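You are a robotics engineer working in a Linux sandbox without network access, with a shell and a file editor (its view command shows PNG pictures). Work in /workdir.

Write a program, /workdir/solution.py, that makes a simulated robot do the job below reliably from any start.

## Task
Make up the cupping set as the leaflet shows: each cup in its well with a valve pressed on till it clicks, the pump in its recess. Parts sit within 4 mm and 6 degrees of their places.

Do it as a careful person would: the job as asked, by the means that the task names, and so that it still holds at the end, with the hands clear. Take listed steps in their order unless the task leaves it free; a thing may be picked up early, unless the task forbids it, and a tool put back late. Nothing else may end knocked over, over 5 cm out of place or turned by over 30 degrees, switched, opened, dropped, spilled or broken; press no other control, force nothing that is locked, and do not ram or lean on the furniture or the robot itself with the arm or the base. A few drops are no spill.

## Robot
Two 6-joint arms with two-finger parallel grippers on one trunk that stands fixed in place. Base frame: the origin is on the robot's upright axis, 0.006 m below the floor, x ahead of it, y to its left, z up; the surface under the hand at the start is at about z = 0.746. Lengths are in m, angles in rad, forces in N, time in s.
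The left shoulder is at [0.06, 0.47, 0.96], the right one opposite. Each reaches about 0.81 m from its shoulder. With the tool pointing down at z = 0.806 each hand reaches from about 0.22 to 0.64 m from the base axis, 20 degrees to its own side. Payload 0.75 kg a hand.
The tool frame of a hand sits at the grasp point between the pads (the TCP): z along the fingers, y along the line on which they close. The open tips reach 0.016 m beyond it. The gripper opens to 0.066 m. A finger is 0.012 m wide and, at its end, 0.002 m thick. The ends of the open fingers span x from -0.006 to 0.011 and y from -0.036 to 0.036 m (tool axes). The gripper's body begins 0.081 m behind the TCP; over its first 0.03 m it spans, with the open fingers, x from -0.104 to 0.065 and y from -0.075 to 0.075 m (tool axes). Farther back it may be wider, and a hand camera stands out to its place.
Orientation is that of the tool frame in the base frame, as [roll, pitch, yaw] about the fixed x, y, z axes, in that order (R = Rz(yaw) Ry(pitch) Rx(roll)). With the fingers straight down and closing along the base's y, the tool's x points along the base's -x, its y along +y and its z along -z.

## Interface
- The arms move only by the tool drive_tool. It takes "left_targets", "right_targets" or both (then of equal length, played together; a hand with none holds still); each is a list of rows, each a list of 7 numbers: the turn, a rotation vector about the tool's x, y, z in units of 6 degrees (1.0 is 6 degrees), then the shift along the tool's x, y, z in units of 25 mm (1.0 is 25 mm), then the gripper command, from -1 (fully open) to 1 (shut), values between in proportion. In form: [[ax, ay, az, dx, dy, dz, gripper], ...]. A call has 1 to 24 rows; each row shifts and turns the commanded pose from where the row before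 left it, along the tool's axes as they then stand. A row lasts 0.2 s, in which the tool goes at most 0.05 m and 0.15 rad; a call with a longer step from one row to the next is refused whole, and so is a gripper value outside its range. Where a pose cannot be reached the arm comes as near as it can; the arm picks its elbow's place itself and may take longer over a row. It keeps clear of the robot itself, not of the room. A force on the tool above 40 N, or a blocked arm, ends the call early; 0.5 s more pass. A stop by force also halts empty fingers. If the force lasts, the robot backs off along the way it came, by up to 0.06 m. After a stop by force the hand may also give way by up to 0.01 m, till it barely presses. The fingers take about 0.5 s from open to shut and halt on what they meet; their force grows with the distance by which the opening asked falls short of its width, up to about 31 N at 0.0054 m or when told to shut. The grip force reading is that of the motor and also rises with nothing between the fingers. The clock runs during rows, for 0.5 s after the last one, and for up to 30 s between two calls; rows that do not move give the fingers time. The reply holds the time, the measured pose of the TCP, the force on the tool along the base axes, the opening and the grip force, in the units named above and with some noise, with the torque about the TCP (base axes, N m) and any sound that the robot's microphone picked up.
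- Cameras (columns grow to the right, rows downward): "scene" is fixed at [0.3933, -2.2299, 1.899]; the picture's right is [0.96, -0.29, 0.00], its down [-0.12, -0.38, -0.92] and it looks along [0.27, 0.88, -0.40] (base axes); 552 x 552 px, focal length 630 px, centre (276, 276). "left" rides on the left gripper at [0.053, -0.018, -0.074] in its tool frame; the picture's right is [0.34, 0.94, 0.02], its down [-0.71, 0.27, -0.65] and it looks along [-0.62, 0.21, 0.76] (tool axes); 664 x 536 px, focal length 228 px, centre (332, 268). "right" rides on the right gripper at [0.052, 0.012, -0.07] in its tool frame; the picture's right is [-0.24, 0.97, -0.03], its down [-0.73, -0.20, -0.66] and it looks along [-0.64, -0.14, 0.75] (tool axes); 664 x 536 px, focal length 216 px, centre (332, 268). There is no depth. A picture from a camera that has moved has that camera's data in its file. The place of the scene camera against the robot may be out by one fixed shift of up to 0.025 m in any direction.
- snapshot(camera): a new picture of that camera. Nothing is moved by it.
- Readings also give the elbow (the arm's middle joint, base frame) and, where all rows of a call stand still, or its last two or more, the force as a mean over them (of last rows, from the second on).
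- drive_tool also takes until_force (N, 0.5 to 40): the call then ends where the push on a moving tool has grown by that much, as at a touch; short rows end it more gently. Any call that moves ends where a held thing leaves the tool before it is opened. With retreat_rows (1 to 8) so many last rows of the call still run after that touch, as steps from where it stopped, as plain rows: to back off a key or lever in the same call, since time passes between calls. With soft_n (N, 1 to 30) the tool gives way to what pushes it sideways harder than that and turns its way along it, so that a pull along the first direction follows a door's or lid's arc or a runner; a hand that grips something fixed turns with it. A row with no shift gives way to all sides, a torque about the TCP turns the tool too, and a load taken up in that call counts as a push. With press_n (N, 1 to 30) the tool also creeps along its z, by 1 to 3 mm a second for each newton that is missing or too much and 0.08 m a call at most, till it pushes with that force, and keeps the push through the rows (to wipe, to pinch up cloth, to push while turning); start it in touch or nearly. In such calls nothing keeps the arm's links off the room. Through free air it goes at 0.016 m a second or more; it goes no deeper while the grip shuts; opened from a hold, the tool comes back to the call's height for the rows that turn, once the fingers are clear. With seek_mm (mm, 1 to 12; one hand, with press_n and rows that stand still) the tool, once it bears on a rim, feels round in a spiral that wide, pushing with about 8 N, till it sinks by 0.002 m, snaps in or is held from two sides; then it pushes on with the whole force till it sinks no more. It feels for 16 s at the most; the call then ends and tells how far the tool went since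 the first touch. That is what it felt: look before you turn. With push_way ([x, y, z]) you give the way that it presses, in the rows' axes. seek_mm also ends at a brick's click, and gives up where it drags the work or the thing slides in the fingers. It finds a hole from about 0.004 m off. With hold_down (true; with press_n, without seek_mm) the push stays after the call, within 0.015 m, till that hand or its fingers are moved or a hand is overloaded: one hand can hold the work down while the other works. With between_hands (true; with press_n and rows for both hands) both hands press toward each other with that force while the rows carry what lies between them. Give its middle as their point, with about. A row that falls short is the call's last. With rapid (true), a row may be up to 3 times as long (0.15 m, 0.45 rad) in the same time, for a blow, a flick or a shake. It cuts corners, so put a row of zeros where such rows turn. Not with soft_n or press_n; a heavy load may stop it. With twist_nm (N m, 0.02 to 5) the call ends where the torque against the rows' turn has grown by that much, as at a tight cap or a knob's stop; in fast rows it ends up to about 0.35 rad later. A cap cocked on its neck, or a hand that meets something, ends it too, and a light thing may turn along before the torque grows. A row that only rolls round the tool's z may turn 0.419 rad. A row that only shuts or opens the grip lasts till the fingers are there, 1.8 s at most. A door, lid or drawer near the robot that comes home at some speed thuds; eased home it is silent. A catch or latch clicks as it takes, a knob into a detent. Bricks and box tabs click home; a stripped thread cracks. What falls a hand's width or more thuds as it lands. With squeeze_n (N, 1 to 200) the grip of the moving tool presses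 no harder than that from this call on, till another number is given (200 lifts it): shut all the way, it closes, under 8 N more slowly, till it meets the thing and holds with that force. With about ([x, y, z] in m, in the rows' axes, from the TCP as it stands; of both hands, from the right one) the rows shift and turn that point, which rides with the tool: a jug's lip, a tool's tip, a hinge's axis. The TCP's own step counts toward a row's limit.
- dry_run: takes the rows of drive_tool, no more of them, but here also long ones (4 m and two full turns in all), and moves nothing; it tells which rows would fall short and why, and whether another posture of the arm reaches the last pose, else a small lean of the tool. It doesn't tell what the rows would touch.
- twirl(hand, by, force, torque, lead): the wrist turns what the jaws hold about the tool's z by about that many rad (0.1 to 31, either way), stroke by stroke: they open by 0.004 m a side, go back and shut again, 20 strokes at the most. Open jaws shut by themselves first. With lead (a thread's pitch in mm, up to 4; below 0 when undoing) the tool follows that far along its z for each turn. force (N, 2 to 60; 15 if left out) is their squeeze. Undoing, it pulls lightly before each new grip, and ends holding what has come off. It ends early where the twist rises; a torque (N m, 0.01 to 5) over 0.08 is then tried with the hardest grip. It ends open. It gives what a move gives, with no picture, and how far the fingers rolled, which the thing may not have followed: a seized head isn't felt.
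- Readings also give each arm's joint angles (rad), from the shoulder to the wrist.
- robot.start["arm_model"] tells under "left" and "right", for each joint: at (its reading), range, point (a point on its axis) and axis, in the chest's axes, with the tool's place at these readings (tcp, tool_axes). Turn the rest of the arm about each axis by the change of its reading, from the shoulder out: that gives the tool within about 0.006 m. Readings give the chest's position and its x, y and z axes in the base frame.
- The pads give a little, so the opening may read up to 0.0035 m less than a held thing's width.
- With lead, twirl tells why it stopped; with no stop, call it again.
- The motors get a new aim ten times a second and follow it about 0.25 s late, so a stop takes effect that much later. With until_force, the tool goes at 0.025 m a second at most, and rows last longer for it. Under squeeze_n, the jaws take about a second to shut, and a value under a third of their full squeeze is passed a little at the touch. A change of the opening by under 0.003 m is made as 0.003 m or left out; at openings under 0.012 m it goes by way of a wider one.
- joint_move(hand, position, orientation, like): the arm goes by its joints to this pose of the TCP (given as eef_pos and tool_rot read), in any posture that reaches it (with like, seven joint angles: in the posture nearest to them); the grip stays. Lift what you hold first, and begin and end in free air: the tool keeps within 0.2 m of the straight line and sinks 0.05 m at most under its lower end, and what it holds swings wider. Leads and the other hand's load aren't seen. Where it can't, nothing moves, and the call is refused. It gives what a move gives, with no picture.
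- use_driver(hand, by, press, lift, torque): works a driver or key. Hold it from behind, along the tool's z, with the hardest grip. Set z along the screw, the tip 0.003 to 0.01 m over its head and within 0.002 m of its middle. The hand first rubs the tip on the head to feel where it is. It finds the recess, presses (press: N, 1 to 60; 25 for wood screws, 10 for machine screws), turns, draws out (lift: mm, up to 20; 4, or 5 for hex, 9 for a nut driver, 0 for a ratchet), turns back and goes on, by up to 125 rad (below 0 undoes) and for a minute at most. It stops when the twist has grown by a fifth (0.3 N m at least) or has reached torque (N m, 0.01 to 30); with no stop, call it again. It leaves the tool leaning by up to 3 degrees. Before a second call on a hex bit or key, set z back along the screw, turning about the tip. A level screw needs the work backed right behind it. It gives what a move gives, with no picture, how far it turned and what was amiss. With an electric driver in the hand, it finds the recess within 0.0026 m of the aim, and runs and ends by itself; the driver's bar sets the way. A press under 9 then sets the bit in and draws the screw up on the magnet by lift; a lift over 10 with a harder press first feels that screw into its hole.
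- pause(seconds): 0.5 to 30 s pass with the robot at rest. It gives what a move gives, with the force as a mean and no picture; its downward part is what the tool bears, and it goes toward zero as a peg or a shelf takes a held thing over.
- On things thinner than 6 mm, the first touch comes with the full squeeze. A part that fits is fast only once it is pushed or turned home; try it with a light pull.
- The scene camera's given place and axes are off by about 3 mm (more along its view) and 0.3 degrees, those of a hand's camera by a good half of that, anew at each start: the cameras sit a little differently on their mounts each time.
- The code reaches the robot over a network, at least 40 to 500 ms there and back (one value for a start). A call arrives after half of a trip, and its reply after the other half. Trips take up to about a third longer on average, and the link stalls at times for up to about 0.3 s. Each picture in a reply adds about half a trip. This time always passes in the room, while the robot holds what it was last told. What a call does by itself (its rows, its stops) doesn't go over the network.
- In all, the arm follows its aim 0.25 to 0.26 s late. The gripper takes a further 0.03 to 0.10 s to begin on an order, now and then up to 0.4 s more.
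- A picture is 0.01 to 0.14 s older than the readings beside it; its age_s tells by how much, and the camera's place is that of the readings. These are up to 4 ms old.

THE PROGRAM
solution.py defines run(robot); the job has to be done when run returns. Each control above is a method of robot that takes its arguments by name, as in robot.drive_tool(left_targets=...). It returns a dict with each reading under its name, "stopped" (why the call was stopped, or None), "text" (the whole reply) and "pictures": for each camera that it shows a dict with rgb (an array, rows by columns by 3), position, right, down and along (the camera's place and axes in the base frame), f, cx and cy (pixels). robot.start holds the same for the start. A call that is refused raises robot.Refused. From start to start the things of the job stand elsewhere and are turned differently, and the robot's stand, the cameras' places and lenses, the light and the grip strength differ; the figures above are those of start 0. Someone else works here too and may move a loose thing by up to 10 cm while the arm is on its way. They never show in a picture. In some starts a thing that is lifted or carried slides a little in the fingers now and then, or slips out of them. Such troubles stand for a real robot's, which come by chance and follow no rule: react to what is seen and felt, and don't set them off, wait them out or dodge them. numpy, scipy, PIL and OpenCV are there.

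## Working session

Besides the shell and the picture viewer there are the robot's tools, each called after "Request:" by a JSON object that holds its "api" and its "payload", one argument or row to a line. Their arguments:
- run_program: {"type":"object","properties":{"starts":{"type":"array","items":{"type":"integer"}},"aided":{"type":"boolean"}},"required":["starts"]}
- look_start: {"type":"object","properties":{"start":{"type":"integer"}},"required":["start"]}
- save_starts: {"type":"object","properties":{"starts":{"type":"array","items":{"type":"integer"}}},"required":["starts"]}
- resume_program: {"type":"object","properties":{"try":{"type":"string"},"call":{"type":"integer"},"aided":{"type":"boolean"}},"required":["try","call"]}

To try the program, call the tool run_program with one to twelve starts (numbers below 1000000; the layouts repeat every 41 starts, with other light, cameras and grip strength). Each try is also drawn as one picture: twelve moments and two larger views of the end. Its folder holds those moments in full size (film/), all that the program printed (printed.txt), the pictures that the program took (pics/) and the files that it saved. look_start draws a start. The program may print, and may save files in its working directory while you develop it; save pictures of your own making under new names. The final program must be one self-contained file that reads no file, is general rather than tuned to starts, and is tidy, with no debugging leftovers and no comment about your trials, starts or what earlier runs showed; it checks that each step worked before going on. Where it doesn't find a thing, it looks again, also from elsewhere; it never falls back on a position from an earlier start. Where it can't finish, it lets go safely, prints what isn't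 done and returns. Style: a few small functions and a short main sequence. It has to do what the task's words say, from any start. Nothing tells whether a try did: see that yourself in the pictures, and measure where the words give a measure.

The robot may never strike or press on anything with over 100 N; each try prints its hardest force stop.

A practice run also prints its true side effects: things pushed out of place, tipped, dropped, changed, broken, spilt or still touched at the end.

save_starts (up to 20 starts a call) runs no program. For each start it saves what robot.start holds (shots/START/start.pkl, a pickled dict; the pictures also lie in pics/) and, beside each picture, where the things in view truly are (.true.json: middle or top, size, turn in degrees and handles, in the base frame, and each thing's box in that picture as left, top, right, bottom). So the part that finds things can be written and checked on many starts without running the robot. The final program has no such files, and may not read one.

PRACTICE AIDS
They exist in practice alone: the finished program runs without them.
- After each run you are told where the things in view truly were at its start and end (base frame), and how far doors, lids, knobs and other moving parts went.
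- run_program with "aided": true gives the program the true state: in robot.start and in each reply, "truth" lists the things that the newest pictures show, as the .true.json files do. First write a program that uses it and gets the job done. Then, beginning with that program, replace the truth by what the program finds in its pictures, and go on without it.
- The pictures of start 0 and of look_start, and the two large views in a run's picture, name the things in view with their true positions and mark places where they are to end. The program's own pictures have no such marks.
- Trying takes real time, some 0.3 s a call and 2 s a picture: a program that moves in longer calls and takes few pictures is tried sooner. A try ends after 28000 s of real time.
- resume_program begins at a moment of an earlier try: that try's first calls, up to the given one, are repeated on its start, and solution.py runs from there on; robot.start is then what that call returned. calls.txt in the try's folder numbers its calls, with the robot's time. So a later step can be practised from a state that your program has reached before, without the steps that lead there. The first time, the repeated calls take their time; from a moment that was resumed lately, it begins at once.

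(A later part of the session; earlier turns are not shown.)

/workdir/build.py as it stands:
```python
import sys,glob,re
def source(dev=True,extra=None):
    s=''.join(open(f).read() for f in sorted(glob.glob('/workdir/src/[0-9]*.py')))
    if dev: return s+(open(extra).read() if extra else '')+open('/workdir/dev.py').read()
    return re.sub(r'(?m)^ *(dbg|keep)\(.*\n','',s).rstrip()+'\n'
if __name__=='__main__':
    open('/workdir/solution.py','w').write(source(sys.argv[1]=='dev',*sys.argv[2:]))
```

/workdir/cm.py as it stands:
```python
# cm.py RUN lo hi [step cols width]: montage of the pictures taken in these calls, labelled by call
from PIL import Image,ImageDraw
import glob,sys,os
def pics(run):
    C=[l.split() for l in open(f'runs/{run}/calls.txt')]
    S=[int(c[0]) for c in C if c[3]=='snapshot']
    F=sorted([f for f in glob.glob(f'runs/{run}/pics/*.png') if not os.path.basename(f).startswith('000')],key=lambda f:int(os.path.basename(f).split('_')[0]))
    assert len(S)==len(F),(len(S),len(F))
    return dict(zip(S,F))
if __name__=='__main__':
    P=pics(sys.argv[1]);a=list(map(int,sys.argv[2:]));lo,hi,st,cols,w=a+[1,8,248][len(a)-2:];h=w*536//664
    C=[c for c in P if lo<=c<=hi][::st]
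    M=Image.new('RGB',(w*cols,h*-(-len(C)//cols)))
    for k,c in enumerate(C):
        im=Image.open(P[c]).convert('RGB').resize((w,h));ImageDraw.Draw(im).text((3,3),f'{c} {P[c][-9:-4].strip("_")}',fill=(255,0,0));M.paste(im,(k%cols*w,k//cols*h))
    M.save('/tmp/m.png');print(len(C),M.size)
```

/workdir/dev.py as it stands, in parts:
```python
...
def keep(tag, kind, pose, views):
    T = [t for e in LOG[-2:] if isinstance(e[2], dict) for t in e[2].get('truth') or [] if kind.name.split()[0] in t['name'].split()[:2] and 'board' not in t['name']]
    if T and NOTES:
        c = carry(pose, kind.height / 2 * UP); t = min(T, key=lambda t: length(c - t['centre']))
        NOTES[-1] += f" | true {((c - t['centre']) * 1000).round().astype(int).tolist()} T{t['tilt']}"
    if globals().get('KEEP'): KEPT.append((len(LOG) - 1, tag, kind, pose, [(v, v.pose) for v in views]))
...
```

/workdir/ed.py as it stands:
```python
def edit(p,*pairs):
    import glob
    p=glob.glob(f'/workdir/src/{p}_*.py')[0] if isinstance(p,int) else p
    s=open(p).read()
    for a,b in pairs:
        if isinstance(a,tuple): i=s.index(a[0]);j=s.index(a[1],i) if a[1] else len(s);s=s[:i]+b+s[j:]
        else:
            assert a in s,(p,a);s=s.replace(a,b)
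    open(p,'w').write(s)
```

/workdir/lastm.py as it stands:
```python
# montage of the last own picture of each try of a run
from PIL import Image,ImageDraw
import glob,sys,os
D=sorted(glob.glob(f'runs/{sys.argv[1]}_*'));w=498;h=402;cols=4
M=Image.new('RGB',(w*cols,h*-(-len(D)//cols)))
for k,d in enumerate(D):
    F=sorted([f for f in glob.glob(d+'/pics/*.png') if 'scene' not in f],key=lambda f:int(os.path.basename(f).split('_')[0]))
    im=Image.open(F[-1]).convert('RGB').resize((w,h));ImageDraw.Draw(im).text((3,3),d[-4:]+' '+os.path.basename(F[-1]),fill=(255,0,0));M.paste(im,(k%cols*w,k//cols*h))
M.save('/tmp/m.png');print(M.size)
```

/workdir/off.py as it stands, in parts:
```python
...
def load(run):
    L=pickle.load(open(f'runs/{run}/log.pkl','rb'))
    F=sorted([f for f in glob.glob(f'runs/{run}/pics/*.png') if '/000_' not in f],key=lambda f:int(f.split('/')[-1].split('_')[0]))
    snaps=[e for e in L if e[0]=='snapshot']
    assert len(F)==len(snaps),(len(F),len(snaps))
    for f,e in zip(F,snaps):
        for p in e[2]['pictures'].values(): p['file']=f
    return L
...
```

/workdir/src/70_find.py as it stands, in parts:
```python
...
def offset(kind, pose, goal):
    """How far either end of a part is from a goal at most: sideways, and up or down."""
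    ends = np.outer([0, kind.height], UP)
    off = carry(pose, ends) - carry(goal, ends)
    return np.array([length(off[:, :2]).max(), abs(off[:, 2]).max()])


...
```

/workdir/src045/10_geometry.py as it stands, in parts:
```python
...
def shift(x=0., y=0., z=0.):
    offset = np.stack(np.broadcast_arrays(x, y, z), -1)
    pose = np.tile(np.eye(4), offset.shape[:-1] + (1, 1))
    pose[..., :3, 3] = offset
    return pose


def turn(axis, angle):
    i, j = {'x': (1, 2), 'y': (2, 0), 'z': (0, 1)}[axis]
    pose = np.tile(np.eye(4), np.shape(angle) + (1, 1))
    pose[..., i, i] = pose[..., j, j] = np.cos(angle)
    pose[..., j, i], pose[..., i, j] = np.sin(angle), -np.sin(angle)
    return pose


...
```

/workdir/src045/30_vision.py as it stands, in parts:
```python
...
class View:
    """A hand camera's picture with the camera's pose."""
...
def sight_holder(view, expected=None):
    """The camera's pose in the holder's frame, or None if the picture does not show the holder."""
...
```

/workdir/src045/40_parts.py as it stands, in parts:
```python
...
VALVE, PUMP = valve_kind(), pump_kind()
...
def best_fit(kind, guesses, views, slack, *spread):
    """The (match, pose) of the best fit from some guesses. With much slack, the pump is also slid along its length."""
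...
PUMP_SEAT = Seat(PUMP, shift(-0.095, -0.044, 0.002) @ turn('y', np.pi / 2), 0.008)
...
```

Request:
{"api": "resume_program", "payload": {
  "try": "047_start2057",
  "call": 548
}}

```text
start 2057: the program ran to its end; ended at 1737 s after 324 calls; force stops 0; side effects: none; picture: runs/054_start2057/film.png
truly, at the start (base frame, m): cupping holder middle [0.527, 0.001, 0.748], turned -91.0 degrees; broad vacuum cup middle [0.554, 0.295, 0.778], turned 133.0 degrees; large vacuum cup middle [0.514, 0.367, 0.778], turned 70.0 degrees; medium vacuum cup middle [0.447, 0.37, 0.778], turned 48.0 degrees; small vacuum cup middle [0.563, 0.215, 0.778], turned -8.0 degrees; slim vacuum cup middle [0.444, 0.424, 0.778], turned 108.0 degrees; hand pump middle [0.521, -0.329, 0.761], turned 77.0 degrees; red valve middle [0.399, -0.341, 0.745], turned -88.0 degrees; red valve middle [0.534, -0.443, 0.745], turned 10.0 degrees; red valve middle [0.542, -0.209, 0.754], turned 14.0 degrees; red valve middle [0.477, -0.374, 0.754], turned 145.0 degrees; red valve middle [0.439, -0.403, 0.754], turned -130.0 degrees; valve board middle [0.497, -0.313, 0.741], turned -90.0 degrees; vacuum cup board middle [0.517, 0.322, 0.741], turned -88.0 degrees
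truly, at the end (base frame, m): cupping holder middle [0.527, 0.001, 0.748], turned -91.0 degrees; broad vacuum cup middle [0.57, 0.114, 0.777], turned 117.0 degrees; large vacuum cup middle [0.567, 0.045, 0.777], turned -174.0 degrees; medium vacuum cup middle [0.567, -0.017, 0.777], turned 9.0 degrees; small vacuum cup middle [0.565, -0.074, 0.777], turned -57.0 degrees; slim vacuum cup middle [0.565, -0.127, 0.777], turned 28.0 degrees; hand pump middle [0.484, 0.002, 0.76], turned -91.0 degrees; red valve middle [0.565, -0.074, 0.811], turned -124.0 degrees; red valve middle [0.565, -0.127, 0.811], turned -156.0 degrees; red valve middle [0.57, 0.114, 0.811], turned 129.0 degrees; red valve middle [0.567, -0.017, 0.811], turned -152.0 degrees; red valve middle [0.567, 0.045, 0.811], turned 137.0 degrees; valve board middle [0.497, -0.314, 0.741], turned -90.0 degrees; vacuum cup board middle [0.517, 0.322, 0.741], turned -88.0 degrees
Setback: the valve does not click.
Setback: the valve does not click.
Setback: the valve does not click.
[]
cpu 54 calls 325
```

```bash
cd /workdir && python3 build.py final; grep -E "PLAN|pressed|SETBACK|CAUGHT" $(ls -d runs/05*_start2057 | tail -1)/notes.txt | cut -c1-85
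```

```text
[75] PLAN the valve on the broad cup 0.0 left final 0.017 tilts [21, 21] [568.8 111.5
[97] pressed 13 [ 0.1 -1.2 1.1] False
[100] SETBACK the valve does not click
[111] PLAN the valve on the broad cup 0.03 left final 0.017 tilts [14, 14] [570.6 109
[140] pressed 10 [ 8.2 -5.9 24.5] True
[152] PLAN the valve on the slim cup 3.66 right relay 0.017 tilts [20, 0] [ 533.8 -45
[173] PLAN the valve on the slim cup 0.27 right final 0.017 tilts [-27, 63] [ 377.5 -
[195] pressed 13 [-2.5 -1.8 1.7] False
[198] SETBACK the valve does not click
[209] PLAN the valve on the slim cup 0.0 right final 0.017 tilts [21, 21] [ 563.7 -13
[230] pressed 13 [-1. 0.3 2.3] False
[233] SETBACK the valve does not click
[246] PLAN the valve on the slim cup 0.01 right final 0.017 tilts [14, 14] [ 565.6 -1
[273] pressed 5 [ 2.1 0.8 13. ] True
[286] PLAN the pump 1.72 right final 0.03 tilts [-21, -20] [ 522.3 -322.2 769.9] [483
```

```bash
cd /workdir && cp solution.py final054.py && rm -rf src054 && cp -r src src054; ls *.py | tr '\n' ' '; echo; sed -n '/^def sight_holder/,/^def calibrate/p' solution.py; head -c 600 runs/044_start2033/pics/681_right.json; grep joint_move runs/047_start2061/calls.txt | cut -d' ' -f1 | tr '\n' ' '; grep -l "pump is not in place" runs/0[234]*/printed.txt
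```

```text
a1.py a10.py a11.py a2.py a3.py a4.py a5.py a6.py a7.py a8.py a9.py build.py c.py callpics.py chk.py cm.py crop.py dev.py e_.py ed.py final036.py final039.py final043.py final045.py final054.py lastm.py lay.py mem.py mont.py off.py pm.py probe.py resume.py rp.py solution.py state.py t1.py t10.py t11.py t12.py t13.py t14.py t15.py t16.py t17.py t18.py t19.py t2.py t20.py t21.py t22.py t23.py t24.py t25.py t26.py t27.py t28.py t29.py t3.py t30.py t31.py t32.py t33.py t34.py t35.py t36.py t37.py t38.py t39.py t4.py t40.py t41.py t42.py t43.py t44.py t45.py t46.py t47.py t48.py t49.py t5.py t50.py t51.py t52.py t53.py t54.py t55.py t56.py t57.py t58.py t59.py t6.py t60.py t61.py t62.py t63.py t64.py t65.py t66.py t67.py t68.py t69.py t7.py t70.py t71.py t72.py t73.py t74.py t75.py t76.py t8.py t9.py tr.py v.py x1.py x2.py xlib.py zoom.py 
def sight_holder(view, expected=None):
    """The camera's pose in the holder's frame, or None if the picture does not show the holder."""
    start, best, result = view.pose, 0.55, None
    for search in (False, True):
        if search:
            guesses = holder_guesses(view, ROUGH_TOP if expected is None else expected[2, 3])
        else:
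            guesses = [] if expected is None else [(start, expected)]
        for view.pose, holder in guesses:
            share = align(view, holder, (14, 10, 7, 5, 3, 2, 2), (0.05, 0.2)) * shows_hollows(view, holder)
            if share > best:
                best, result = share, inverse(holder) @ view.pose
            if share > 0.8:
                break
        view.pose = start
        if best > 0.7:
            break
    return result


def calibrate(arms, sightings):
{"position": [0.2418, -0.0908, 0.9889], "right": [0.7648, 0.5583, 0.3215], "down": [0.2849, -0.7407, 0.6084], "along": [0.5778, -0.3737, -0.7255], "f": 244.8, "cx": 332.0, "cy": 268.0, "age_s": 0.105}1 2 577 579 runs/023_start14/printed.txt
runs/024_start146/printed.txt
runs/028_start228/printed.txt
runs/032_start1014/printed.txt
runs/044_start2033/printed.txt
runs/047_start2061/printed.txt
```

```bash
cd /workdir && cat > t77.py <<'E'
import sys,json,glob,os,numpy as np,types
from PIL import Image
from multiprocessing import Pool
from cm import pics
import final054 as S
class A:
    error=mount=None
    def reading(s): return 0
S.View.calibrated=lambda s,e,m:s.given
def hide(s,arm,m):
    black=((s.image.max(2)<55)&(np.ptp(s.image,axis=2)<25)).astype(np.uint8);black[:190]=0
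    black=S.cv2.morphologyEx(black,S.cv2.MORPH_OPEN,np.ones((9,9)));s.open[S.cv2.dilate(black,np.ones((5,5)))>0]=0
S.View.hide_fingers=hide
ends={int(l.split()[0]):np.array(l.split('|')[0].split()[1:],float) for l in open('ends.txt')}
def job(a):
    run,calls=a;P=pics(run);h=ends[int(run.split('start')[1])]
    holder=S.shift(h[0]/1000,h[1]/1000,h[2]/1000+0.011)@S.turn('z',np.radians(h[3]))
    C=sorted(P)[calls] if isinstance(calls,slice) else [c for c in sorted(P) if calls[0]<=c<=calls[1]][:2]
    V=[]
    for c in C:
        p=json.load(open(P[c][:-3]+'json'));p['rgb']=np.array(Image.open(P[c]).convert('RGB'));v=S.View(A(),p)
        s=S.sight_holder(v,holder)
        if s is not None: v.pose=holder@s;v.lowest=holder[2,3];V.append(v)
    if len(V)<2: return run,C,None
    g=holder@S.PUMP_SEAT.pose;m=S.PUMP.middle
    G=[g]+[S.shift(z=0.007)@g@S.shift(z=m)@S.turn('y',t)@S.shift(z=-m) for t in(-.085,.085)]
    out=[]
    for G in (G,G+[S.shift(z=0.002)@g@S.turn('z',t) for t in (-.25,.25)]):
        sc,pose=S.best_fit(S.PUMP,G,V,0.003)
        out+=[round(sc,2),round(np.degrees(np.arcsin(pose[2,1])),1),round(1000*S.offset(S.PUMP,pose,g)[1],1)]
    return run,C,[float(x) for x in out]
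if __name__=='__main__':
    J=[('044_start2033',(616,617)),('044_start2033',(620,628)),('047_start2061',(574,576)),('047_start2061',(580,592))]
    R=[os.path.basename(d) for d in sorted(glob.glob('runs/04[4-7]_*'))]
    with Pool(6) as p:
        for r in p.map(job,J): print(r)
        for sl in (slice(-2,None),slice(-4,-2)):
            o=np.array([r[2] for r in p.map(job,[(r,sl) for r in R]) if r[2]]);print(len(o),'roll',np.sort(o[:,1]),'\n with more guesses',np.percentile(o[:,4],[0,50,100]),'height',o[:,2].max())
E
timeout 550 python3 t77.py
```

```text
('044_start2033', [616, 617], None)
('044_start2033', [625, 628], [0.78, 13.7, 6.3, 0.78, 15.0, 6.2])
('047_start2061', [574, 575], [0.81, 0.4, 4.6, 0.81, 0.4, 4.6])
('047_start2061', [583, 586], [0.83, -0.3, 0.4, 0.83, -0.3, 0.4])
18 roll [-0.7  0.1  0.1  0.3  0.4  0.4  0.8  0.8  1.   1.2  1.2  1.2  1.9  2.1
  2.3  2.3  3.   3.5] 
 with more guesses [-2.   1.1  3.8] height 3.3
12 roll [-0.9 -0.8 -0.4 -0.4 -0.3 -0.3  0.2  0.4  0.7  0.8  0.9  1.6] 
 with more guesses [-0.9  -0.05  1.6 ] height 2.6
```

```bash
cd /workdir && cat > e_.py <<'E'
from ed import edit
edit(70,('is home in a seat."""','is home in a seat; the pump\'s handle has to lie level, too."""'),
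("    return (offset(part.kind, part.pose, bench.holder @ seat.pose) < [0.007","    level = seat is not PUMP_SEAT or abs(part.pose[2, 1]) < 0.1\n    return level and (offset(part.kind, part.pose, bench.holder @ seat.pose) < [0.007"))
E
python3 e_.py; python3 build.py final && python3 -m py_compile solution.py && cp solution.py final055.py && cp -r src src055; awk 'length>120' solution.py | wc -l; grep -c "dbg\|keep(\|pickle\|truth" solution.py
```

```text
0
0
```

Request:
{"api": "run_program", "payload": {
  "starts": [2063,2064,2065,2066,2067,2068,2069,2070]
}}

```text
start 2063: the program ran to its end; ended at 1300 s after 647 calls; force stops 0; side effects: none; picture: runs/055_start2063/film.png
truly, at the start (base frame, m): cupping holder middle [0.52, 0.037, 0.742], turned -80.0 degrees; broad vacuum cup middle [0.475, 0.296, 0.773], turned 9.0 degrees; large vacuum cup middle [0.397, 0.331, 0.773], turned -80.0 degrees; medium vacuum cup middle [0.456, 0.424, 0.773], turned -1.0 degrees; small vacuum cup middle [0.412, 0.249, 0.773], turned -80.0 degrees; slim vacuum cup middle [0.474, 0.355, 0.773], turned -72.0 degrees; hand pump middle [0.593, -0.283, 0.755], turned -77.0 degrees; red valve middle [0.549, -0.433, 0.74], turned -165.0 degrees; red valve middle [0.596, -0.123, 0.74], turned 106.0 degrees; red valve middle [0.516, -0.292, 0.749], turned -28.0 degrees; red valve middle [0.544, -0.355, 0.749], turned 30.0 degrees; red valve middle [0.629, -0.417, 0.74], turned -14.0 degrees; valve board middle [0.566, -0.274, 0.736], turned -81.0 degrees; vacuum cup board middle [0.442, 0.337, 0.736], turned -80.0 degrees
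truly, at the end (base frame, m): cupping holder middle [0.523, 0.038, 0.742], turned -81.0 degrees; broad vacuum cup middle [0.542, 0.158, 0.772], turned 1.0 degrees; large vacuum cup middle [0.555, 0.089, 0.772], turned -65.0 degrees; medium vacuum cup middle [0.564, 0.027, 0.772], turned 114.0 degrees; small vacuum cup middle [0.575, -0.029, 0.772], turned -103.0 degrees; slim vacuum cup middle [0.582, -0.08, 0.772], turned -137.0 degrees; hand pump middle [0.478, 0.03, 0.754], turned -81.0 degrees; red valve middle [0.575, -0.029, 0.806], turned -159.0 degrees; red valve middle [0.542, 0.158, 0.806], turned -83.0 degrees; red valve middle [0.582, -0.08, 0.806], turned -153.0 degrees; red valve middle [0.564, 0.027, 0.806], turned -117.0 degrees; red valve middle [0.555, 0.089, 0.806], turned 158.0 degrees; vacuum cup board middle [0.442, 0.337, 0.736], turned -80.0 degrees; valve board middle [0.566, -0.274, 0.736], turned -81.0 degrees
The set is made up.

start 2064: the program ran to its end; ended at 1263 s after 608 calls; force stops 0; side effects: none; picture: runs/055_start2064/film.png
truly, at the start (base frame, m): cupping holder middle [0.455, 0.12, 0.747], turned -81.0 degrees; broad vacuum cup middle [0.413, 0.453, 0.777], turned -65.0 degrees; large vacuum cup middle [0.325, 0.426, 0.777], turned -85.0 degrees; medium vacuum cup middle [0.363, 0.51, 0.777], turned 26.0 degrees; small vacuum cup middle [0.427, 0.37, 0.777], turned 159.0 degrees; slim vacuum cup middle [0.298, 0.498, 0.777], turned 14.0 degrees; hand pump middle [0.488, -0.197, 0.76], turned 104.0 degrees; red valve middle [0.464, -0.072, 0.745], turned 19.0 degrees; red valve middle [0.357, -0.307, 0.744], turned 65.0 degrees; red valve middle [0.4, -0.24, 0.754], turned 97.0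 degrees; red valve middle [0.49, -0.401, 0.744], turned -83.0 degrees; red valve middle [0.426, -0.287, 0.754], turned -124.0 degrees; valve board middle [0.453, -0.205, 0.741], turned -84.0 degrees; vacuum cup board middle [0.37, 0.428, 0.741], turned -85.0 degrees
truly, at the end (base frame, m): cupping holder middle [0.455, 0.12, 0.747], turned -81.0 degrees; broad vacuum cup middle [0.478, 0.238, 0.776], turned -92.0 degrees; large vacuum cup middle [0.489, 0.17, 0.776], turned -109.0 degrees; medium vacuum cup middle [0.497, 0.109, 0.776], turned -21.0 degrees; small vacuum cup middle [0.507, 0.052, 0.776], turned 111.0 degrees; slim vacuum cup middle [0.514, 0.0, 0.776], turned 110.0 degrees; hand pump middle [0.412, 0.114, 0.759], turned -81.0 degrees; red valve middle [0.478, 0.238, 0.81], turned 158.0 degrees; red valve middle [0.489, 0.17, 0.81], turned -83.0 degrees; red valve middle [0.514, 0.0, 0.81], turned -146.0 degrees; red valve middle [0.497, 0.109, 0.81], turned 44.0 degrees; red valve middle [0.507, 0.052, 0.81], turned 89.0 degrees; vacuum cup board middle [0.37, 0.428, 0.741], turned -85.0 degrees; valve board middle [0.453, -0.205, 0.741], turned -83.0 degrees
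Setback: the broad cup is not where it was expected.
The set is made up.

start 2065: the program ran to its end; ended at 1394 s after 579 calls; force stops 0; side effects: none; picture: runs/055_start2065/film.png
truly, at the start (base frame, m): cupping holder middle [0.413, 0.117, 0.744], turned -76.0 degrees; broad vacuum cup middle [0.393, 0.389, 0.775], turned 114.0 degrees; large vacuum cup middle [0.264, 0.389, 0.775], turned -72.0 degrees; medium vacuum cup middle [0.308, 0.489, 0.775], turned -166.0 degrees; small vacuum cup middle [0.29, 0.309, 0.775], turned -72.0 degrees; slim vacuum cup middle [0.269, 0.45, 0.775], turned 16.0 degrees; hand pump middle [0.471, -0.207, 0.757], turned 103.0 degrees; red valve middle [0.395, -0.258, 0.751], turned 16.0 degrees; red valve middle [0.408, -0.168, 0.753], turned 97.0 degrees; red valve middle [0.407, -0.304, 0.751], turned -103.0 degrees; red valve middle [0.436, -0.261, 0.751], turned -157.0 degrees; red valve middle [0.476, -0.323, 0.751], turned 178.0 degrees; valve board middle [0.461, -0.21, 0.738], turned -83.0 degrees; vacuum cup board middle [0.307, 0.401, 0.738], turned -72.0 degrees
truly, at the end (base frame, m): cupping holder middle [0.413, 0.117, 0.744], turned -76.0 degrees; broad vacuum cup middle [0.426, 0.237, 0.774], turned 95.0 degrees; large vacuum cup middle [0.443, 0.17, 0.774], turned -90.0 degrees; medium vacuum cup middle [0.456, 0.109, 0.774], turned 146.0 degrees; small vacuum cup middle [0.471, 0.053, 0.774], turned -81.0 degrees; slim vacuum cup middle [0.482, 0.002, 0.774], turned 123.0 degrees; hand pump middle [0.37, 0.105, 0.756], turned -76.0 degrees; red valve middle [0.471, 0.053, 0.808], turned -112.0 degrees; red valve middle [0.482, 0.002, 0.808], turned 74.0 degrees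; red valve middle [0.443, 0.17, 0.808], turned 93.0 degrees; red valve middle [0.456, 0.109, 0.808], turned 153.0 degrees; red valve middle [0.426, 0.237, 0.808], turned 133.0 degrees; vacuum cup board middle [0.307, 0.401, 0.738], turned -72.0 degrees; valve board middle [0.461, -0.212, 0.738], turned -83.0 degrees
Setback: the valve is not where it was expected.
The set is made up.

start 2066: the program ran to its end; ended at 1438 s after 683 calls; force stops 0; side effects: none; picture: runs/055_start2066/film.png
truly, at the start (base frame, m): cupping holder middle [0.523, -0.038, 0.741], turned -95.0 degrees; broad vacuum cup middle [0.605, 0.257, 0.772], turned -31.0 degrees; large vacuum cup middle [0.553, 0.36, 0.772], turned 127.0 degrees; medium vacuum cup middle [0.494, 0.297, 0.772], turned 109.0 degrees; small vacuum cup middle [0.604, 0.395, 0.772], turned 45.0 degrees; slim vacuum cup middle [0.494, 0.381, 0.772], turned 14.0 degrees; hand pump middle [0.462, -0.395, 0.754], turned -10.0 degrees; red valve middle [0.533, -0.349, 0.748], turned 20.0 degrees; red valve middle [0.327, -0.437, 0.739], turned 25.0 degrees; red valve middle [0.397, -0.345, 0.75], turned -151.0 degrees; red valve middle [0.421, -0.441, 0.748], turned -161.0 degrees; red valve middle [0.51, -0.449, 0.748], turned -39.0 degrees; valve board middle [0.458, -0.349, 0.735], turned -96.0 degrees; cupping set leaflet middle [0.793, -0.172, 0.863], turned -101.0 degrees
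truly, at the end (base frame, m): cupping holder middle [0.525, -0.038, 0.741], turned -96.0 degrees; broad vacuum cup middle [0.578, 0.07, 0.771], turned -46.0 degrees; large vacuum cup middle [0.57, 0.003, 0.771], turned -149.0 degrees; medium vacuum cup middle [0.563, -0.061, 0.771], turned 70.0 degrees; small vacuum cup middle [0.558, -0.117, 0.771], turned -11.0 degrees; slim vacuum cup middle [0.553, -0.168, 0.771], turned -50.0 degrees; hand pump middle [0.481, -0.034, 0.754], turned -96.0 degrees; red valve middle [0.553, -0.168, 0.805], turned 134.0 degrees; red valve middle [0.558, -0.117, 0.805], turned 51.0 degrees; red valve middle [0.57, 0.003, 0.805], turned 21.0 degrees; red valve middle [0.578, 0.07, 0.805], turned 156.0 degrees; red valve middle [0.563, -0.061, 0.805], turned -126.0 degrees; valve board middle [0.457, -0.349, 0.735], turned -96.0 degrees; vacuum cup board middle [0.546, 0.304, 0.735], turned -90.0 degrees
Setback: the small cup is not where it was expected.
Setback: the valve is not where it was expected.
The set is made up.

start 2067: the program ran to its end; ended at 1265 s after 609 calls; force stops 0; side effects: none; picture: runs/055_start2067/film.png
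truly, at the start (base frame, m): cupping holder middle [0.54, 0.013, 0.746], turned -82.0 degrees; broad vacuum cup middle [0.514, 0.284, 0.776], turned 132.0 degrees; large vacuum cup middle [0.415, 0.329, 0.776], turned -81.0 degrees; medium vacuum cup middle [0.488, 0.425, 0.776], turned 122.0 degrees; small vacuum cup middle [0.427, 0.246, 0.776], turned -81.0 degrees; slim vacuum cup middle [0.389, 0.413, 0.776], turned 16.0 degrees; hand pump middle [0.611, -0.265, 0.759], turned 119.0 degrees; red valve middle [0.505, -0.2, 0.755], turned 101.0 degrees; red valve middle [0.557, -0.381, 0.753], turned 76.0 degrees; red valve middle [0.575, -0.413, 0.746], turned 178.0 degrees; red valve middle [0.496, -0.369, 0.744], turned 179.0 degrees; red valve middle [0.531, -0.32, 0.753], turned -25.0 degrees; vacuum cup board middle [0.459, 0.334, 0.74], turned -81.0 degrees
truly, at the end (base frame, m): cupping holder middle [0.54, 0.013, 0.746], turned -82.0 degrees; broad vacuum cup middle [0.565, 0.133, 0.775], turned 120.0 degrees; large vacuum cup middle [0.574, 0.062, 0.775], turned 53.0 degrees; medium vacuum cup middle [0.582, 0.002, 0.775], turned -74.0 degrees; small vacuum cup middle [0.592, -0.056, 0.775], turned -132.0 degrees; slim vacuum cup middle [0.598, -0.107, 0.775], turned -48.0 degrees; hand pump middle [0.497, 0.006, 0.758], turned -82.0 degrees; red valve middle [0.582, 0.002, 0.81], turned -158.0 degrees; red valve middle [0.574, 0.062, 0.81], turned 125.0 degrees; red valve middle [0.598, -0.107, 0.81], turned 99.0 degrees; red valve middle [0.565, 0.133, 0.81], turned -169.0 degrees; red valve middle [0.592, -0.056, 0.81], turned -128.0 degrees; vacuum cup board middle [0.459, 0.334, 0.74], turned -81.0 degrees; valve board middle [0.569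, -0.284, 0.74], turned -79.0 degrees
Setback: the small cup is not where it was expected.
The set is made up.

start 2068: the program ran to its end; ended at 1423 s after 662 calls; force stops 0; side effects: none; picture: runs/055_start2068/film.png
truly, at the start (base frame, m): cupping holder middle [0.448, 0.02, 0.76], turned -86.0 degrees; broad vacuum cup middle [0.345, 0.38, 0.79], turned 176.0 degrees; large vacuum cup middle [0.424, 0.303, 0.79], turned 74.0 degrees; medium vacuum cup middle [0.399, 0.434, 0.79], turned 56.0 degrees; small vacuum cup middle [0.359, 0.256, 0.79], turned -83.0 degrees; slim vacuum cup middle [0.438, 0.385, 0.79], turned 86.0 degrees; hand pump middle [0.484, -0.299, 0.773], turned 84.0 degrees; red valve middle [0.42, -0.201, 0.769], turned 94.0 degrees; red valve middle [0.423, -0.249, 0.769], turned 94.0 degrees; red valve middle [0.386, -0.413, 0.758], turned -176.0 degrees; red valve middle [0.534, -0.472, 0.757], turned -85.0 degrees; red valve middle [0.432, -0.307, 0.767], turned 79.0 degrees; valve board middle [0.474, -0.294, 0.754], turned -86.0 degrees; vacuum cup board middle [0.394, 0.343, 0.754], turned -83.0 degrees
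truly, at the end (base frame, m): cupping holder middle [0.448, 0.018, 0.76], turned -85.0 degrees; broad vacuum cup middle [0.479, 0.135, 0.789], turned 158.0 degrees; large vacuum cup middle [0.483, 0.067, 0.789], turned 57.0 degrees; medium vacuum cup middle [0.489, 0.003, 0.789], turned 155.0 degrees; small vacuum cup middle [0.493, -0.055, 0.789], turned 87.0 degrees; slim vacuum cup middle [0.498, -0.105, 0.789], turned 21.0 degrees; hand pump middle [0.404, 0.014, 0.772], turned -85.0 degrees; red valve middle [0.498, -0.105, 0.823], turned 99.0 degrees; red valve middle [0.493, -0.055, 0.823], turned 107.0 degrees; red valve middle [0.479, 0.135, 0.823], turned 40.0 degrees; red valve middle [0.489, 0.003, 0.823], turned -116.0 degrees; red valve middle [0.483, 0.067, 0.823], turned 128.0 degrees; vacuum cup board middle [0.394, 0.343, 0.754], turned -83.0 degrees; valve board middle [0.474, -0.294, 0.754], turned -86.0 degrees
Setback: the pump is not in place.
Setback: there is no way to grip the pump.
Setback: there is no way to grip the pump.
The set is made up.

start 2069: the program ran to its end; ended at 1197 s after 580 calls; force stops 0; side effects: none; picture: runs/055_start2069/film.png
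truly, at the start (base frame, m): cupping holder middle [0.422, 0.01, 0.759], turned -93.0 degrees; broad vacuum cup middle [0.478, 0.327, 0.789], turned 83.0 degrees; large vacuum cup middle [0.411, 0.347, 0.789], turned 178.0 degrees; medium vacuum cup middle [0.462, 0.435, 0.789], turned -88.0 degrees; small vacuum cup middle [0.492, 0.258, 0.789], turned -79.0 degrees; slim vacuum cup middle [0.381, 0.413, 0.789], turned 154.0 degrees; hand pump middle [0.401, -0.304, 0.772], turned 79.0 degrees; red valve middle [0.332, -0.213, 0.768], turned 88.0 degrees; red valve middle [0.42, -0.173, 0.756], turned 62.0 degrees; red valve middle [0.344, -0.336, 0.765], turned 6.0 degrees; red valve middle [0.388, -0.476, 0.756], turned 68.0 degrees; red valve middle [0.3, -0.365, 0.765], turned -136.0 degrees; valve board middle [0.377, -0.311, 0.752], turned -92.0 degrees; vacuum cup board middle [0.436, 0.34, 0.752], turned -97.0 degrees
truly, at the end (base frame, m): cupping holder middle [0.422, 0.01, 0.759], turned -93.0 degrees; broad vacuum cup middle [0.469, 0.122, 0.788], turned 63.0 degrees; large vacuum cup middle [0.465, 0.052, 0.788], turned 162.0 degrees; medium vacuum cup middle [0.462, -0.011, 0.788], turned -132.0 degrees; small vacuum cup middle [0.458, -0.068, 0.788], turned -2.0 degrees; slim vacuum cup middle [0.455, -0.119, 0.788], turned 64.0 degrees; hand pump middle [0.378, 0.011, 0.771], turned -92.0 degrees; red valve middle [0.462, -0.011, 0.822], turned 52.0 degrees; red valve middle [0.465, 0.052, 0.822], turned 179.0 degrees; red valve middle [0.458, -0.068, 0.822], turned -129.0 degrees; red valve middle [0.469, 0.122, 0.822], turned -90.0 degrees; red valve middle [0.455, -0.119, 0.822], turned -151.0 degrees; valve board middle [0.377, -0.311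, 0.752], turned -92.0 degrees; vacuum cup board middle [0.436, 0.34, 0.752], turned -97.0 degrees
Setback: the large cup is not where it was expected.
The set is made up.

start 2070: the program ran to its end; ended at 1230 s after 556 calls; force stops 0; side effects: none; picture: runs/055_start2070/film.png
truly, at the start (base frame, m): cupping holder middle [0.384, 0.02, 0.749], turned -76.0 degrees; broad vacuum cup middle [0.359, 0.291, 0.779], turned 80.0 degrees; large vacuum cup middle [0.307, 0.359, 0.779], turned 7.0 degrees; medium vacuum cup middle [0.241, 0.394, 0.779], turned -122.0 degrees; small vacuum cup middle [0.264, 0.23, 0.779], turned -76.0 degrees; slim vacuum cup middle [0.199, 0.394, 0.779], turned 43.0 degrees; hand pump middle [0.487, -0.308, 0.762], turned 98.0 degrees; red valve middle [0.38, -0.226, 0.758], turned 106.0 degrees; red valve middle [0.368, -0.453, 0.746], turned -11.0 degrees; red valve middle [0.447, -0.404, 0.755], turned -132.0 degrees; red valve middle [0.457, -0.185, 0.755], turned 108.0 degrees; red valve middle [0.408, -0.357, 0.755], turned -33.0 degrees; valve board middle [0.453, -0.305, 0.742], turned -74.0 degrees; cupping set leaflet middle [0.634, 0.097, 0.87], turned -57.0 degrees; vacuum cup board middle [0.287, 0.321, 0.742], turned -76.0 degrees
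truly, at the end (base frame, m): cupping holder middle [0.384, 0.021, 0.749], turned -76.0 degrees; broad vacuum cup middle [0.394, 0.142, 0.778], turned 68.0 degrees; large vacuum cup middle [0.412, 0.075, 0.778], turned -17.0 degrees; medium vacuum cup middle [0.427, 0.012, 0.778], turned 115.0 degrees; small vacuum cup middle [0.442, -0.042, 0.778], turned 61.0 degrees; slim vacuum cup middle [0.455, -0.091, 0.778], turned 147.0 degrees; hand pump middle [0.341, 0.008, 0.761], turned -76.0 degrees; red valve middle [0.427, 0.012, 0.812], turned 92.0 degrees; red valve middle [0.442, -0.042, 0.812], turned 37.0 degrees; red valve middle [0.412, 0.075, 0.812], turned -150.0 degrees; red valve middle [0.394, 0.142, 0.812], turned -118.0 degrees; red valve middle [0.455, -0.091, 0.812], turned -151.0 degrees; vacuum cup board middle [0.287, 0.321, 0.742], turned -76.0 degrees; valve board middle [0.453, -0.305, 0.742], turned -74.0 degrees
The set is made up.
```

```bash
cd /workdir && cmp solution.py final055.py && echo same && wc solution.py && python3 lastm.py 055; ls -d *055* */*055* 2>/dev/null | head; tail -5 ends.txt; cat chk.py
```

```text
same
 1623  9949 79854 solution.py
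(1992, 804)
final055.py
runs/047_start2055
runs/055_start2063
runs/055_start2064
runs/055_start2065
runs/055_start2066
runs/055_start2067
runs/055_start2068
runs/055_start2069
runs/055_start2070
2058 407 -156 743 -99 | 465 -47 772 452 -116 772 445 -179 772 434 -235 772 428 -287 772 | 362 -150 755 -99 | 806
2059 416 -48 752 -84 | 443 71 781 451 1 781 459 -63 781 465 -118 781 469 -170 781 | 371 -53 764 -84 | 815
2060 549 -66 749 -93 | 594 47 778 589 -22 778 588 -85 778 586 -144 778 583 -195 778 | 504 -65 761 -92 | 812
2061 461 48 761 -89 | 499 165 790 502 95 790 503 31 790 504 -26 790 505 -78 790 | 417 47 773 -89 | 824
2062 506 72 758 -89 | 546 188 787 545 119 787 546 55 787 547 -3 787 547 -55 787 | 463 71 770 -90 | 821
import numpy as np,sys
for l in open('ends.txt').read().splitlines()[-int(sys.argv[1]):]:
    h,c,p,v=(np.array(x.split(),float) for x in l.split('|'));a=np.radians(h[4]);R=np.array([[np.cos(a),-np.sin(a)],[np.sin(a),np.cos(a)]])
    c=c.reshape(5,3);e=np.linalg.norm((c[:,:2]-h[1:3])@R-np.c_[[-115,-45.5,18,75.5,127],[40]*5],axis=1)
    print(int(h[0]),'cups off max',e.max().round(1),'dz',set((c[:,2]-h[3]-29).tolist()),'pump in holder',((p[:2]-h[1:3])@R).round(1),'dz',p[2]-h[3]-12,'yaw',p[3]-h[4],'valves dz',v[0]-c[0,2]-34)
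```

View /tmp/m.png

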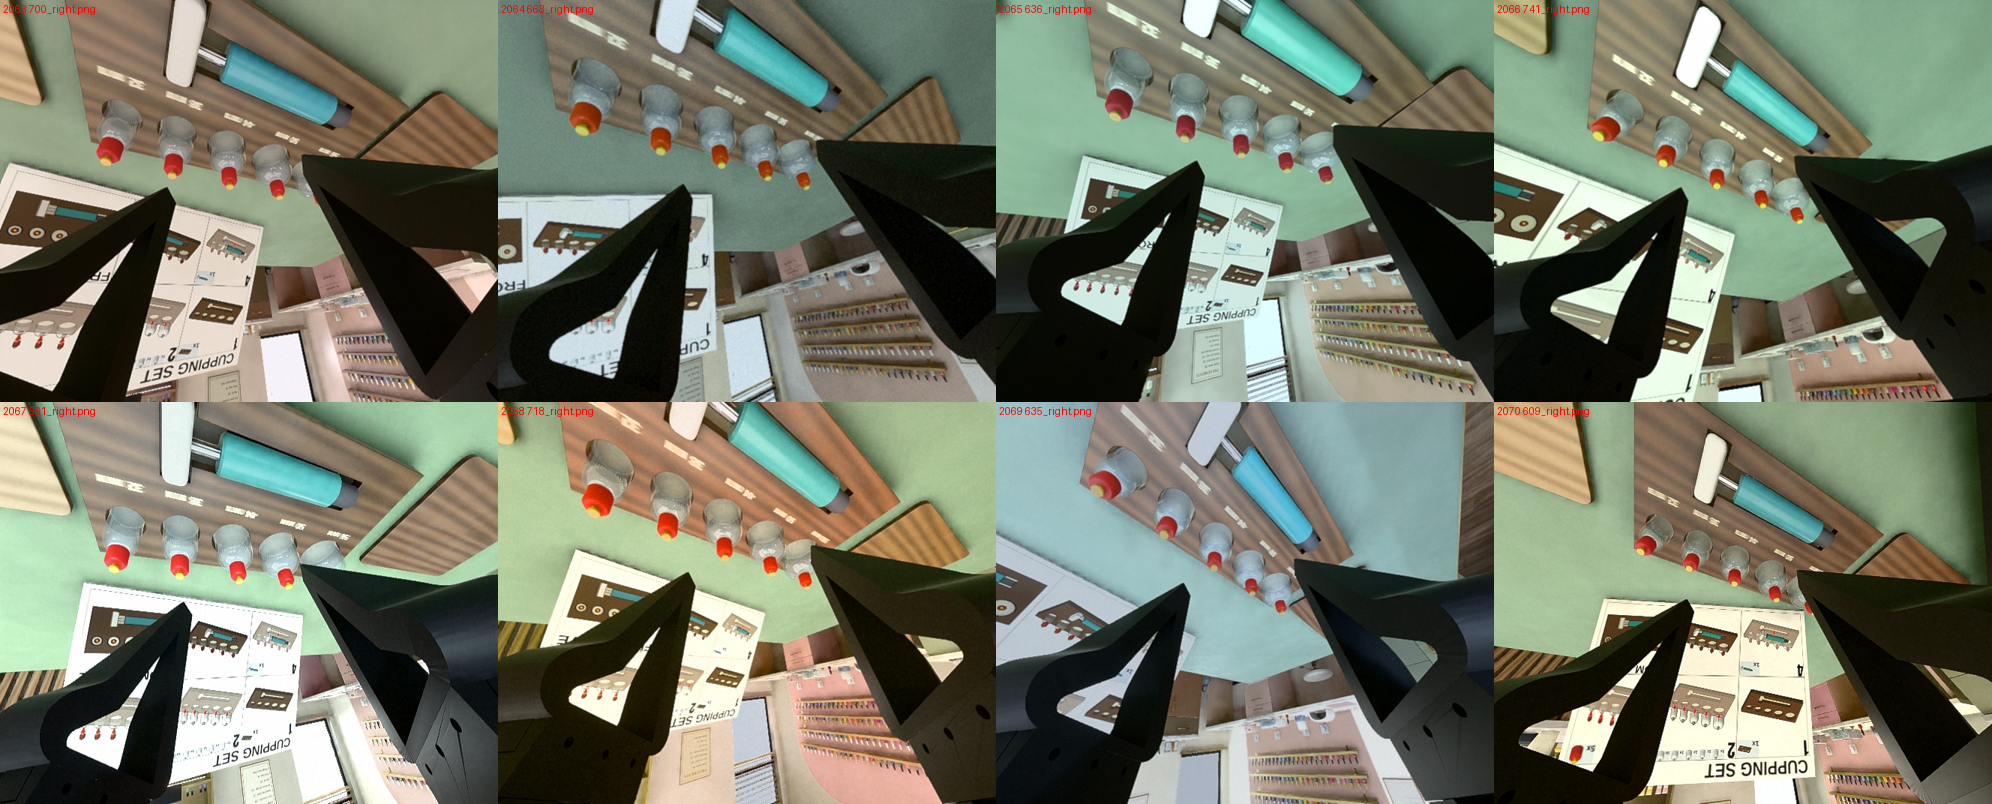

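```bash
cd /workdir && cat runs/055_start2068/printed.txt; ls runs/055_start2068; grep -n joint_move runs/055_start2068/calls.txt | cut -c1-150; wc -l runs/055_start2068/calls.txt; cat cm.py
```

```text
Setback: the pump is not in place.
Setback: there is no way to grip the pump.
Setback: there is no way to grip the pump.
The set is made up.
calls.txt
film
film.png
pics
printed.txt
solution.py
1:1 1.9 s joint_move
2:2 3.6 s joint_move
425:425 942.3 s joint_move
571:571 1219.2 s joint_move
574:574 1223.9 s joint_move
583:583 1247.0 s joint_move
585:585 1249.3 s joint_move
593:593 1268.7 s joint_move
595:595 1271.0 s joint_move
662 runs/055_start2068/calls.txt
# cm.py RUN lo hi [step cols width]: montage of the pictures taken in these calls, labelled by call
from PIL import Image,ImageDraw
import glob,sys,os
def pics(run):
    C=[l.split() for l in open(f'runs/{run}/calls.txt')]
    S=[int(c[0]) for c in C if c[3]=='snapshot']
    F=sorted([f for f in glob.glob(f'runs/{run}/pics/*.png') if not os.path.basename(f).startswith('000')],key=lambda f:int(os.path.basename(f).split('_')[0]))
    assert len(S)==len(F),(len(S),len(F))
    return dict(zip(S,F))
if __name__=='__main__':
    P=pics(sys.argv[1]);a=list(map(int,sys.argv[2:]));lo,hi,st,cols,w=a+[1,8,248][len(a)-2:];h=w*536//664
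    C=[c for c in P if lo<=c<=hi][::st]
    M=Image.new('RGB',(w*cols,h*-(-len(C)//cols)))
    for k,c in enumerate(C):
        im=Image.open(P[c]).convert('RGB').resize((w,h));ImageDraw.Draw(im).text((3,3),f'{c} {P[c][-9:-4].strip("_")}',fill=(255,0,0));M.paste(im,(k%cols*w,k//cols*h))
    M.save('/tmp/m.png');print(len(C),M.size)
```

```bash
cd /workdir && sed -n '555,662p' runs/055_start2068/calls.txt | cut -c1-60 | awk '{printf "%s:%s:%s ", $1,$2,substr($4,1,5)}'; echo; python3 cm.py 055_start2068 556 662 1 7 284
```

```text
555:1195.5:drive 556:1197.2:drive 557:1199.0:drive 558:1201.1:drive 559:1202.8:drive 560:1203.1:snaps 561:1203.4:snaps 562:1206.3:drive 563:1208.0:drive 564:1210.3:drive 565:1212.1:drive 566:1213.6:drive 567:1215.9:drive 568:1217.4:drive 569:1217.7:snaps 570:1218.0:snaps 571:1219.2:joint 572:1220.6:drive 573:1222.9:drive 574:1223.9:joint 575:1225.2:drive 576:1229.4:drive 577:1232.7:drive 578:1237.0:drive 579:1237.2:snaps 580:1243.1:drive 581:1245.0:drive 582:1245.2:snaps 583:1247.0:joint 584:1248.3:drive 585:1249.3:joint 586:1250.6:drive 587:1256.6:drive 588:1258.6:drive 589:1258.8:snaps 590:1264.9:drive 591:1266.8:drive 592:1267.0:snaps 593:1268.7:joint 594:1270.0:drive 595:1271.0:joint 596:1272.3:drive 597:1280.1:drive 598:1283.2:drive 599:1286.9:drive 600:1287.1:snaps 601:1293.0:drive 602:1294.7:drive 603:1295.0:snaps 604:1301.4:drive 605:1301.6:snaps 606:1303.5:drive 607:1305.2:drive 608:1307.4:drive 609:1309.1:drive 610:1310.8:drive 611:1312.6:drive 612:1313.5:drive 613:1315.2:drive 614:1317.5:drive 615:1320.6:drive 616:1322.3:drive 617:1324.0:drive 618:1325.8:drive 619:1327.3:drive 620:1329.7:drive 621:1335.7:drive 622:1336.6:drive 623:1342.2:drive 624:1343.2:drive 625:1343.4:snaps 626:1349.3:drive 627:1351.4:drive 628:1351.6:snaps 629:1357.6:drive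 630:1357.8:snaps 631:1359.7:drive 632:1361.5:drive 633:1363.6:drive 634:1365.3:drive 635:1367.0:drive 636:1369.4:drive 637:1372.1:drive 638:1374.4:drive 639:1378.7:drive 640:1378.9:snaps 641:1379.4:snaps 642:1379.8:snaps 643:1382.7:drive 644:1384.4:drive 645:1384.6:snaps 646:1385.0:snaps 647:1387.9:drive 648:1389.6:drive 649:1391.8:drive 650:1393.5:drive 651:1395.0:drive 652:1397.4:drive 653:1398.9:drive 654:1399.1:snaps 655:1399.5:snaps 656:1404.2:drive 657:1406.8:drive 658:1407.0:snaps 659:1412.1:drive 660:1417.2:drive 661:1417.4:snaps 662:1422.9:drive 
23 (1988, 916)
```

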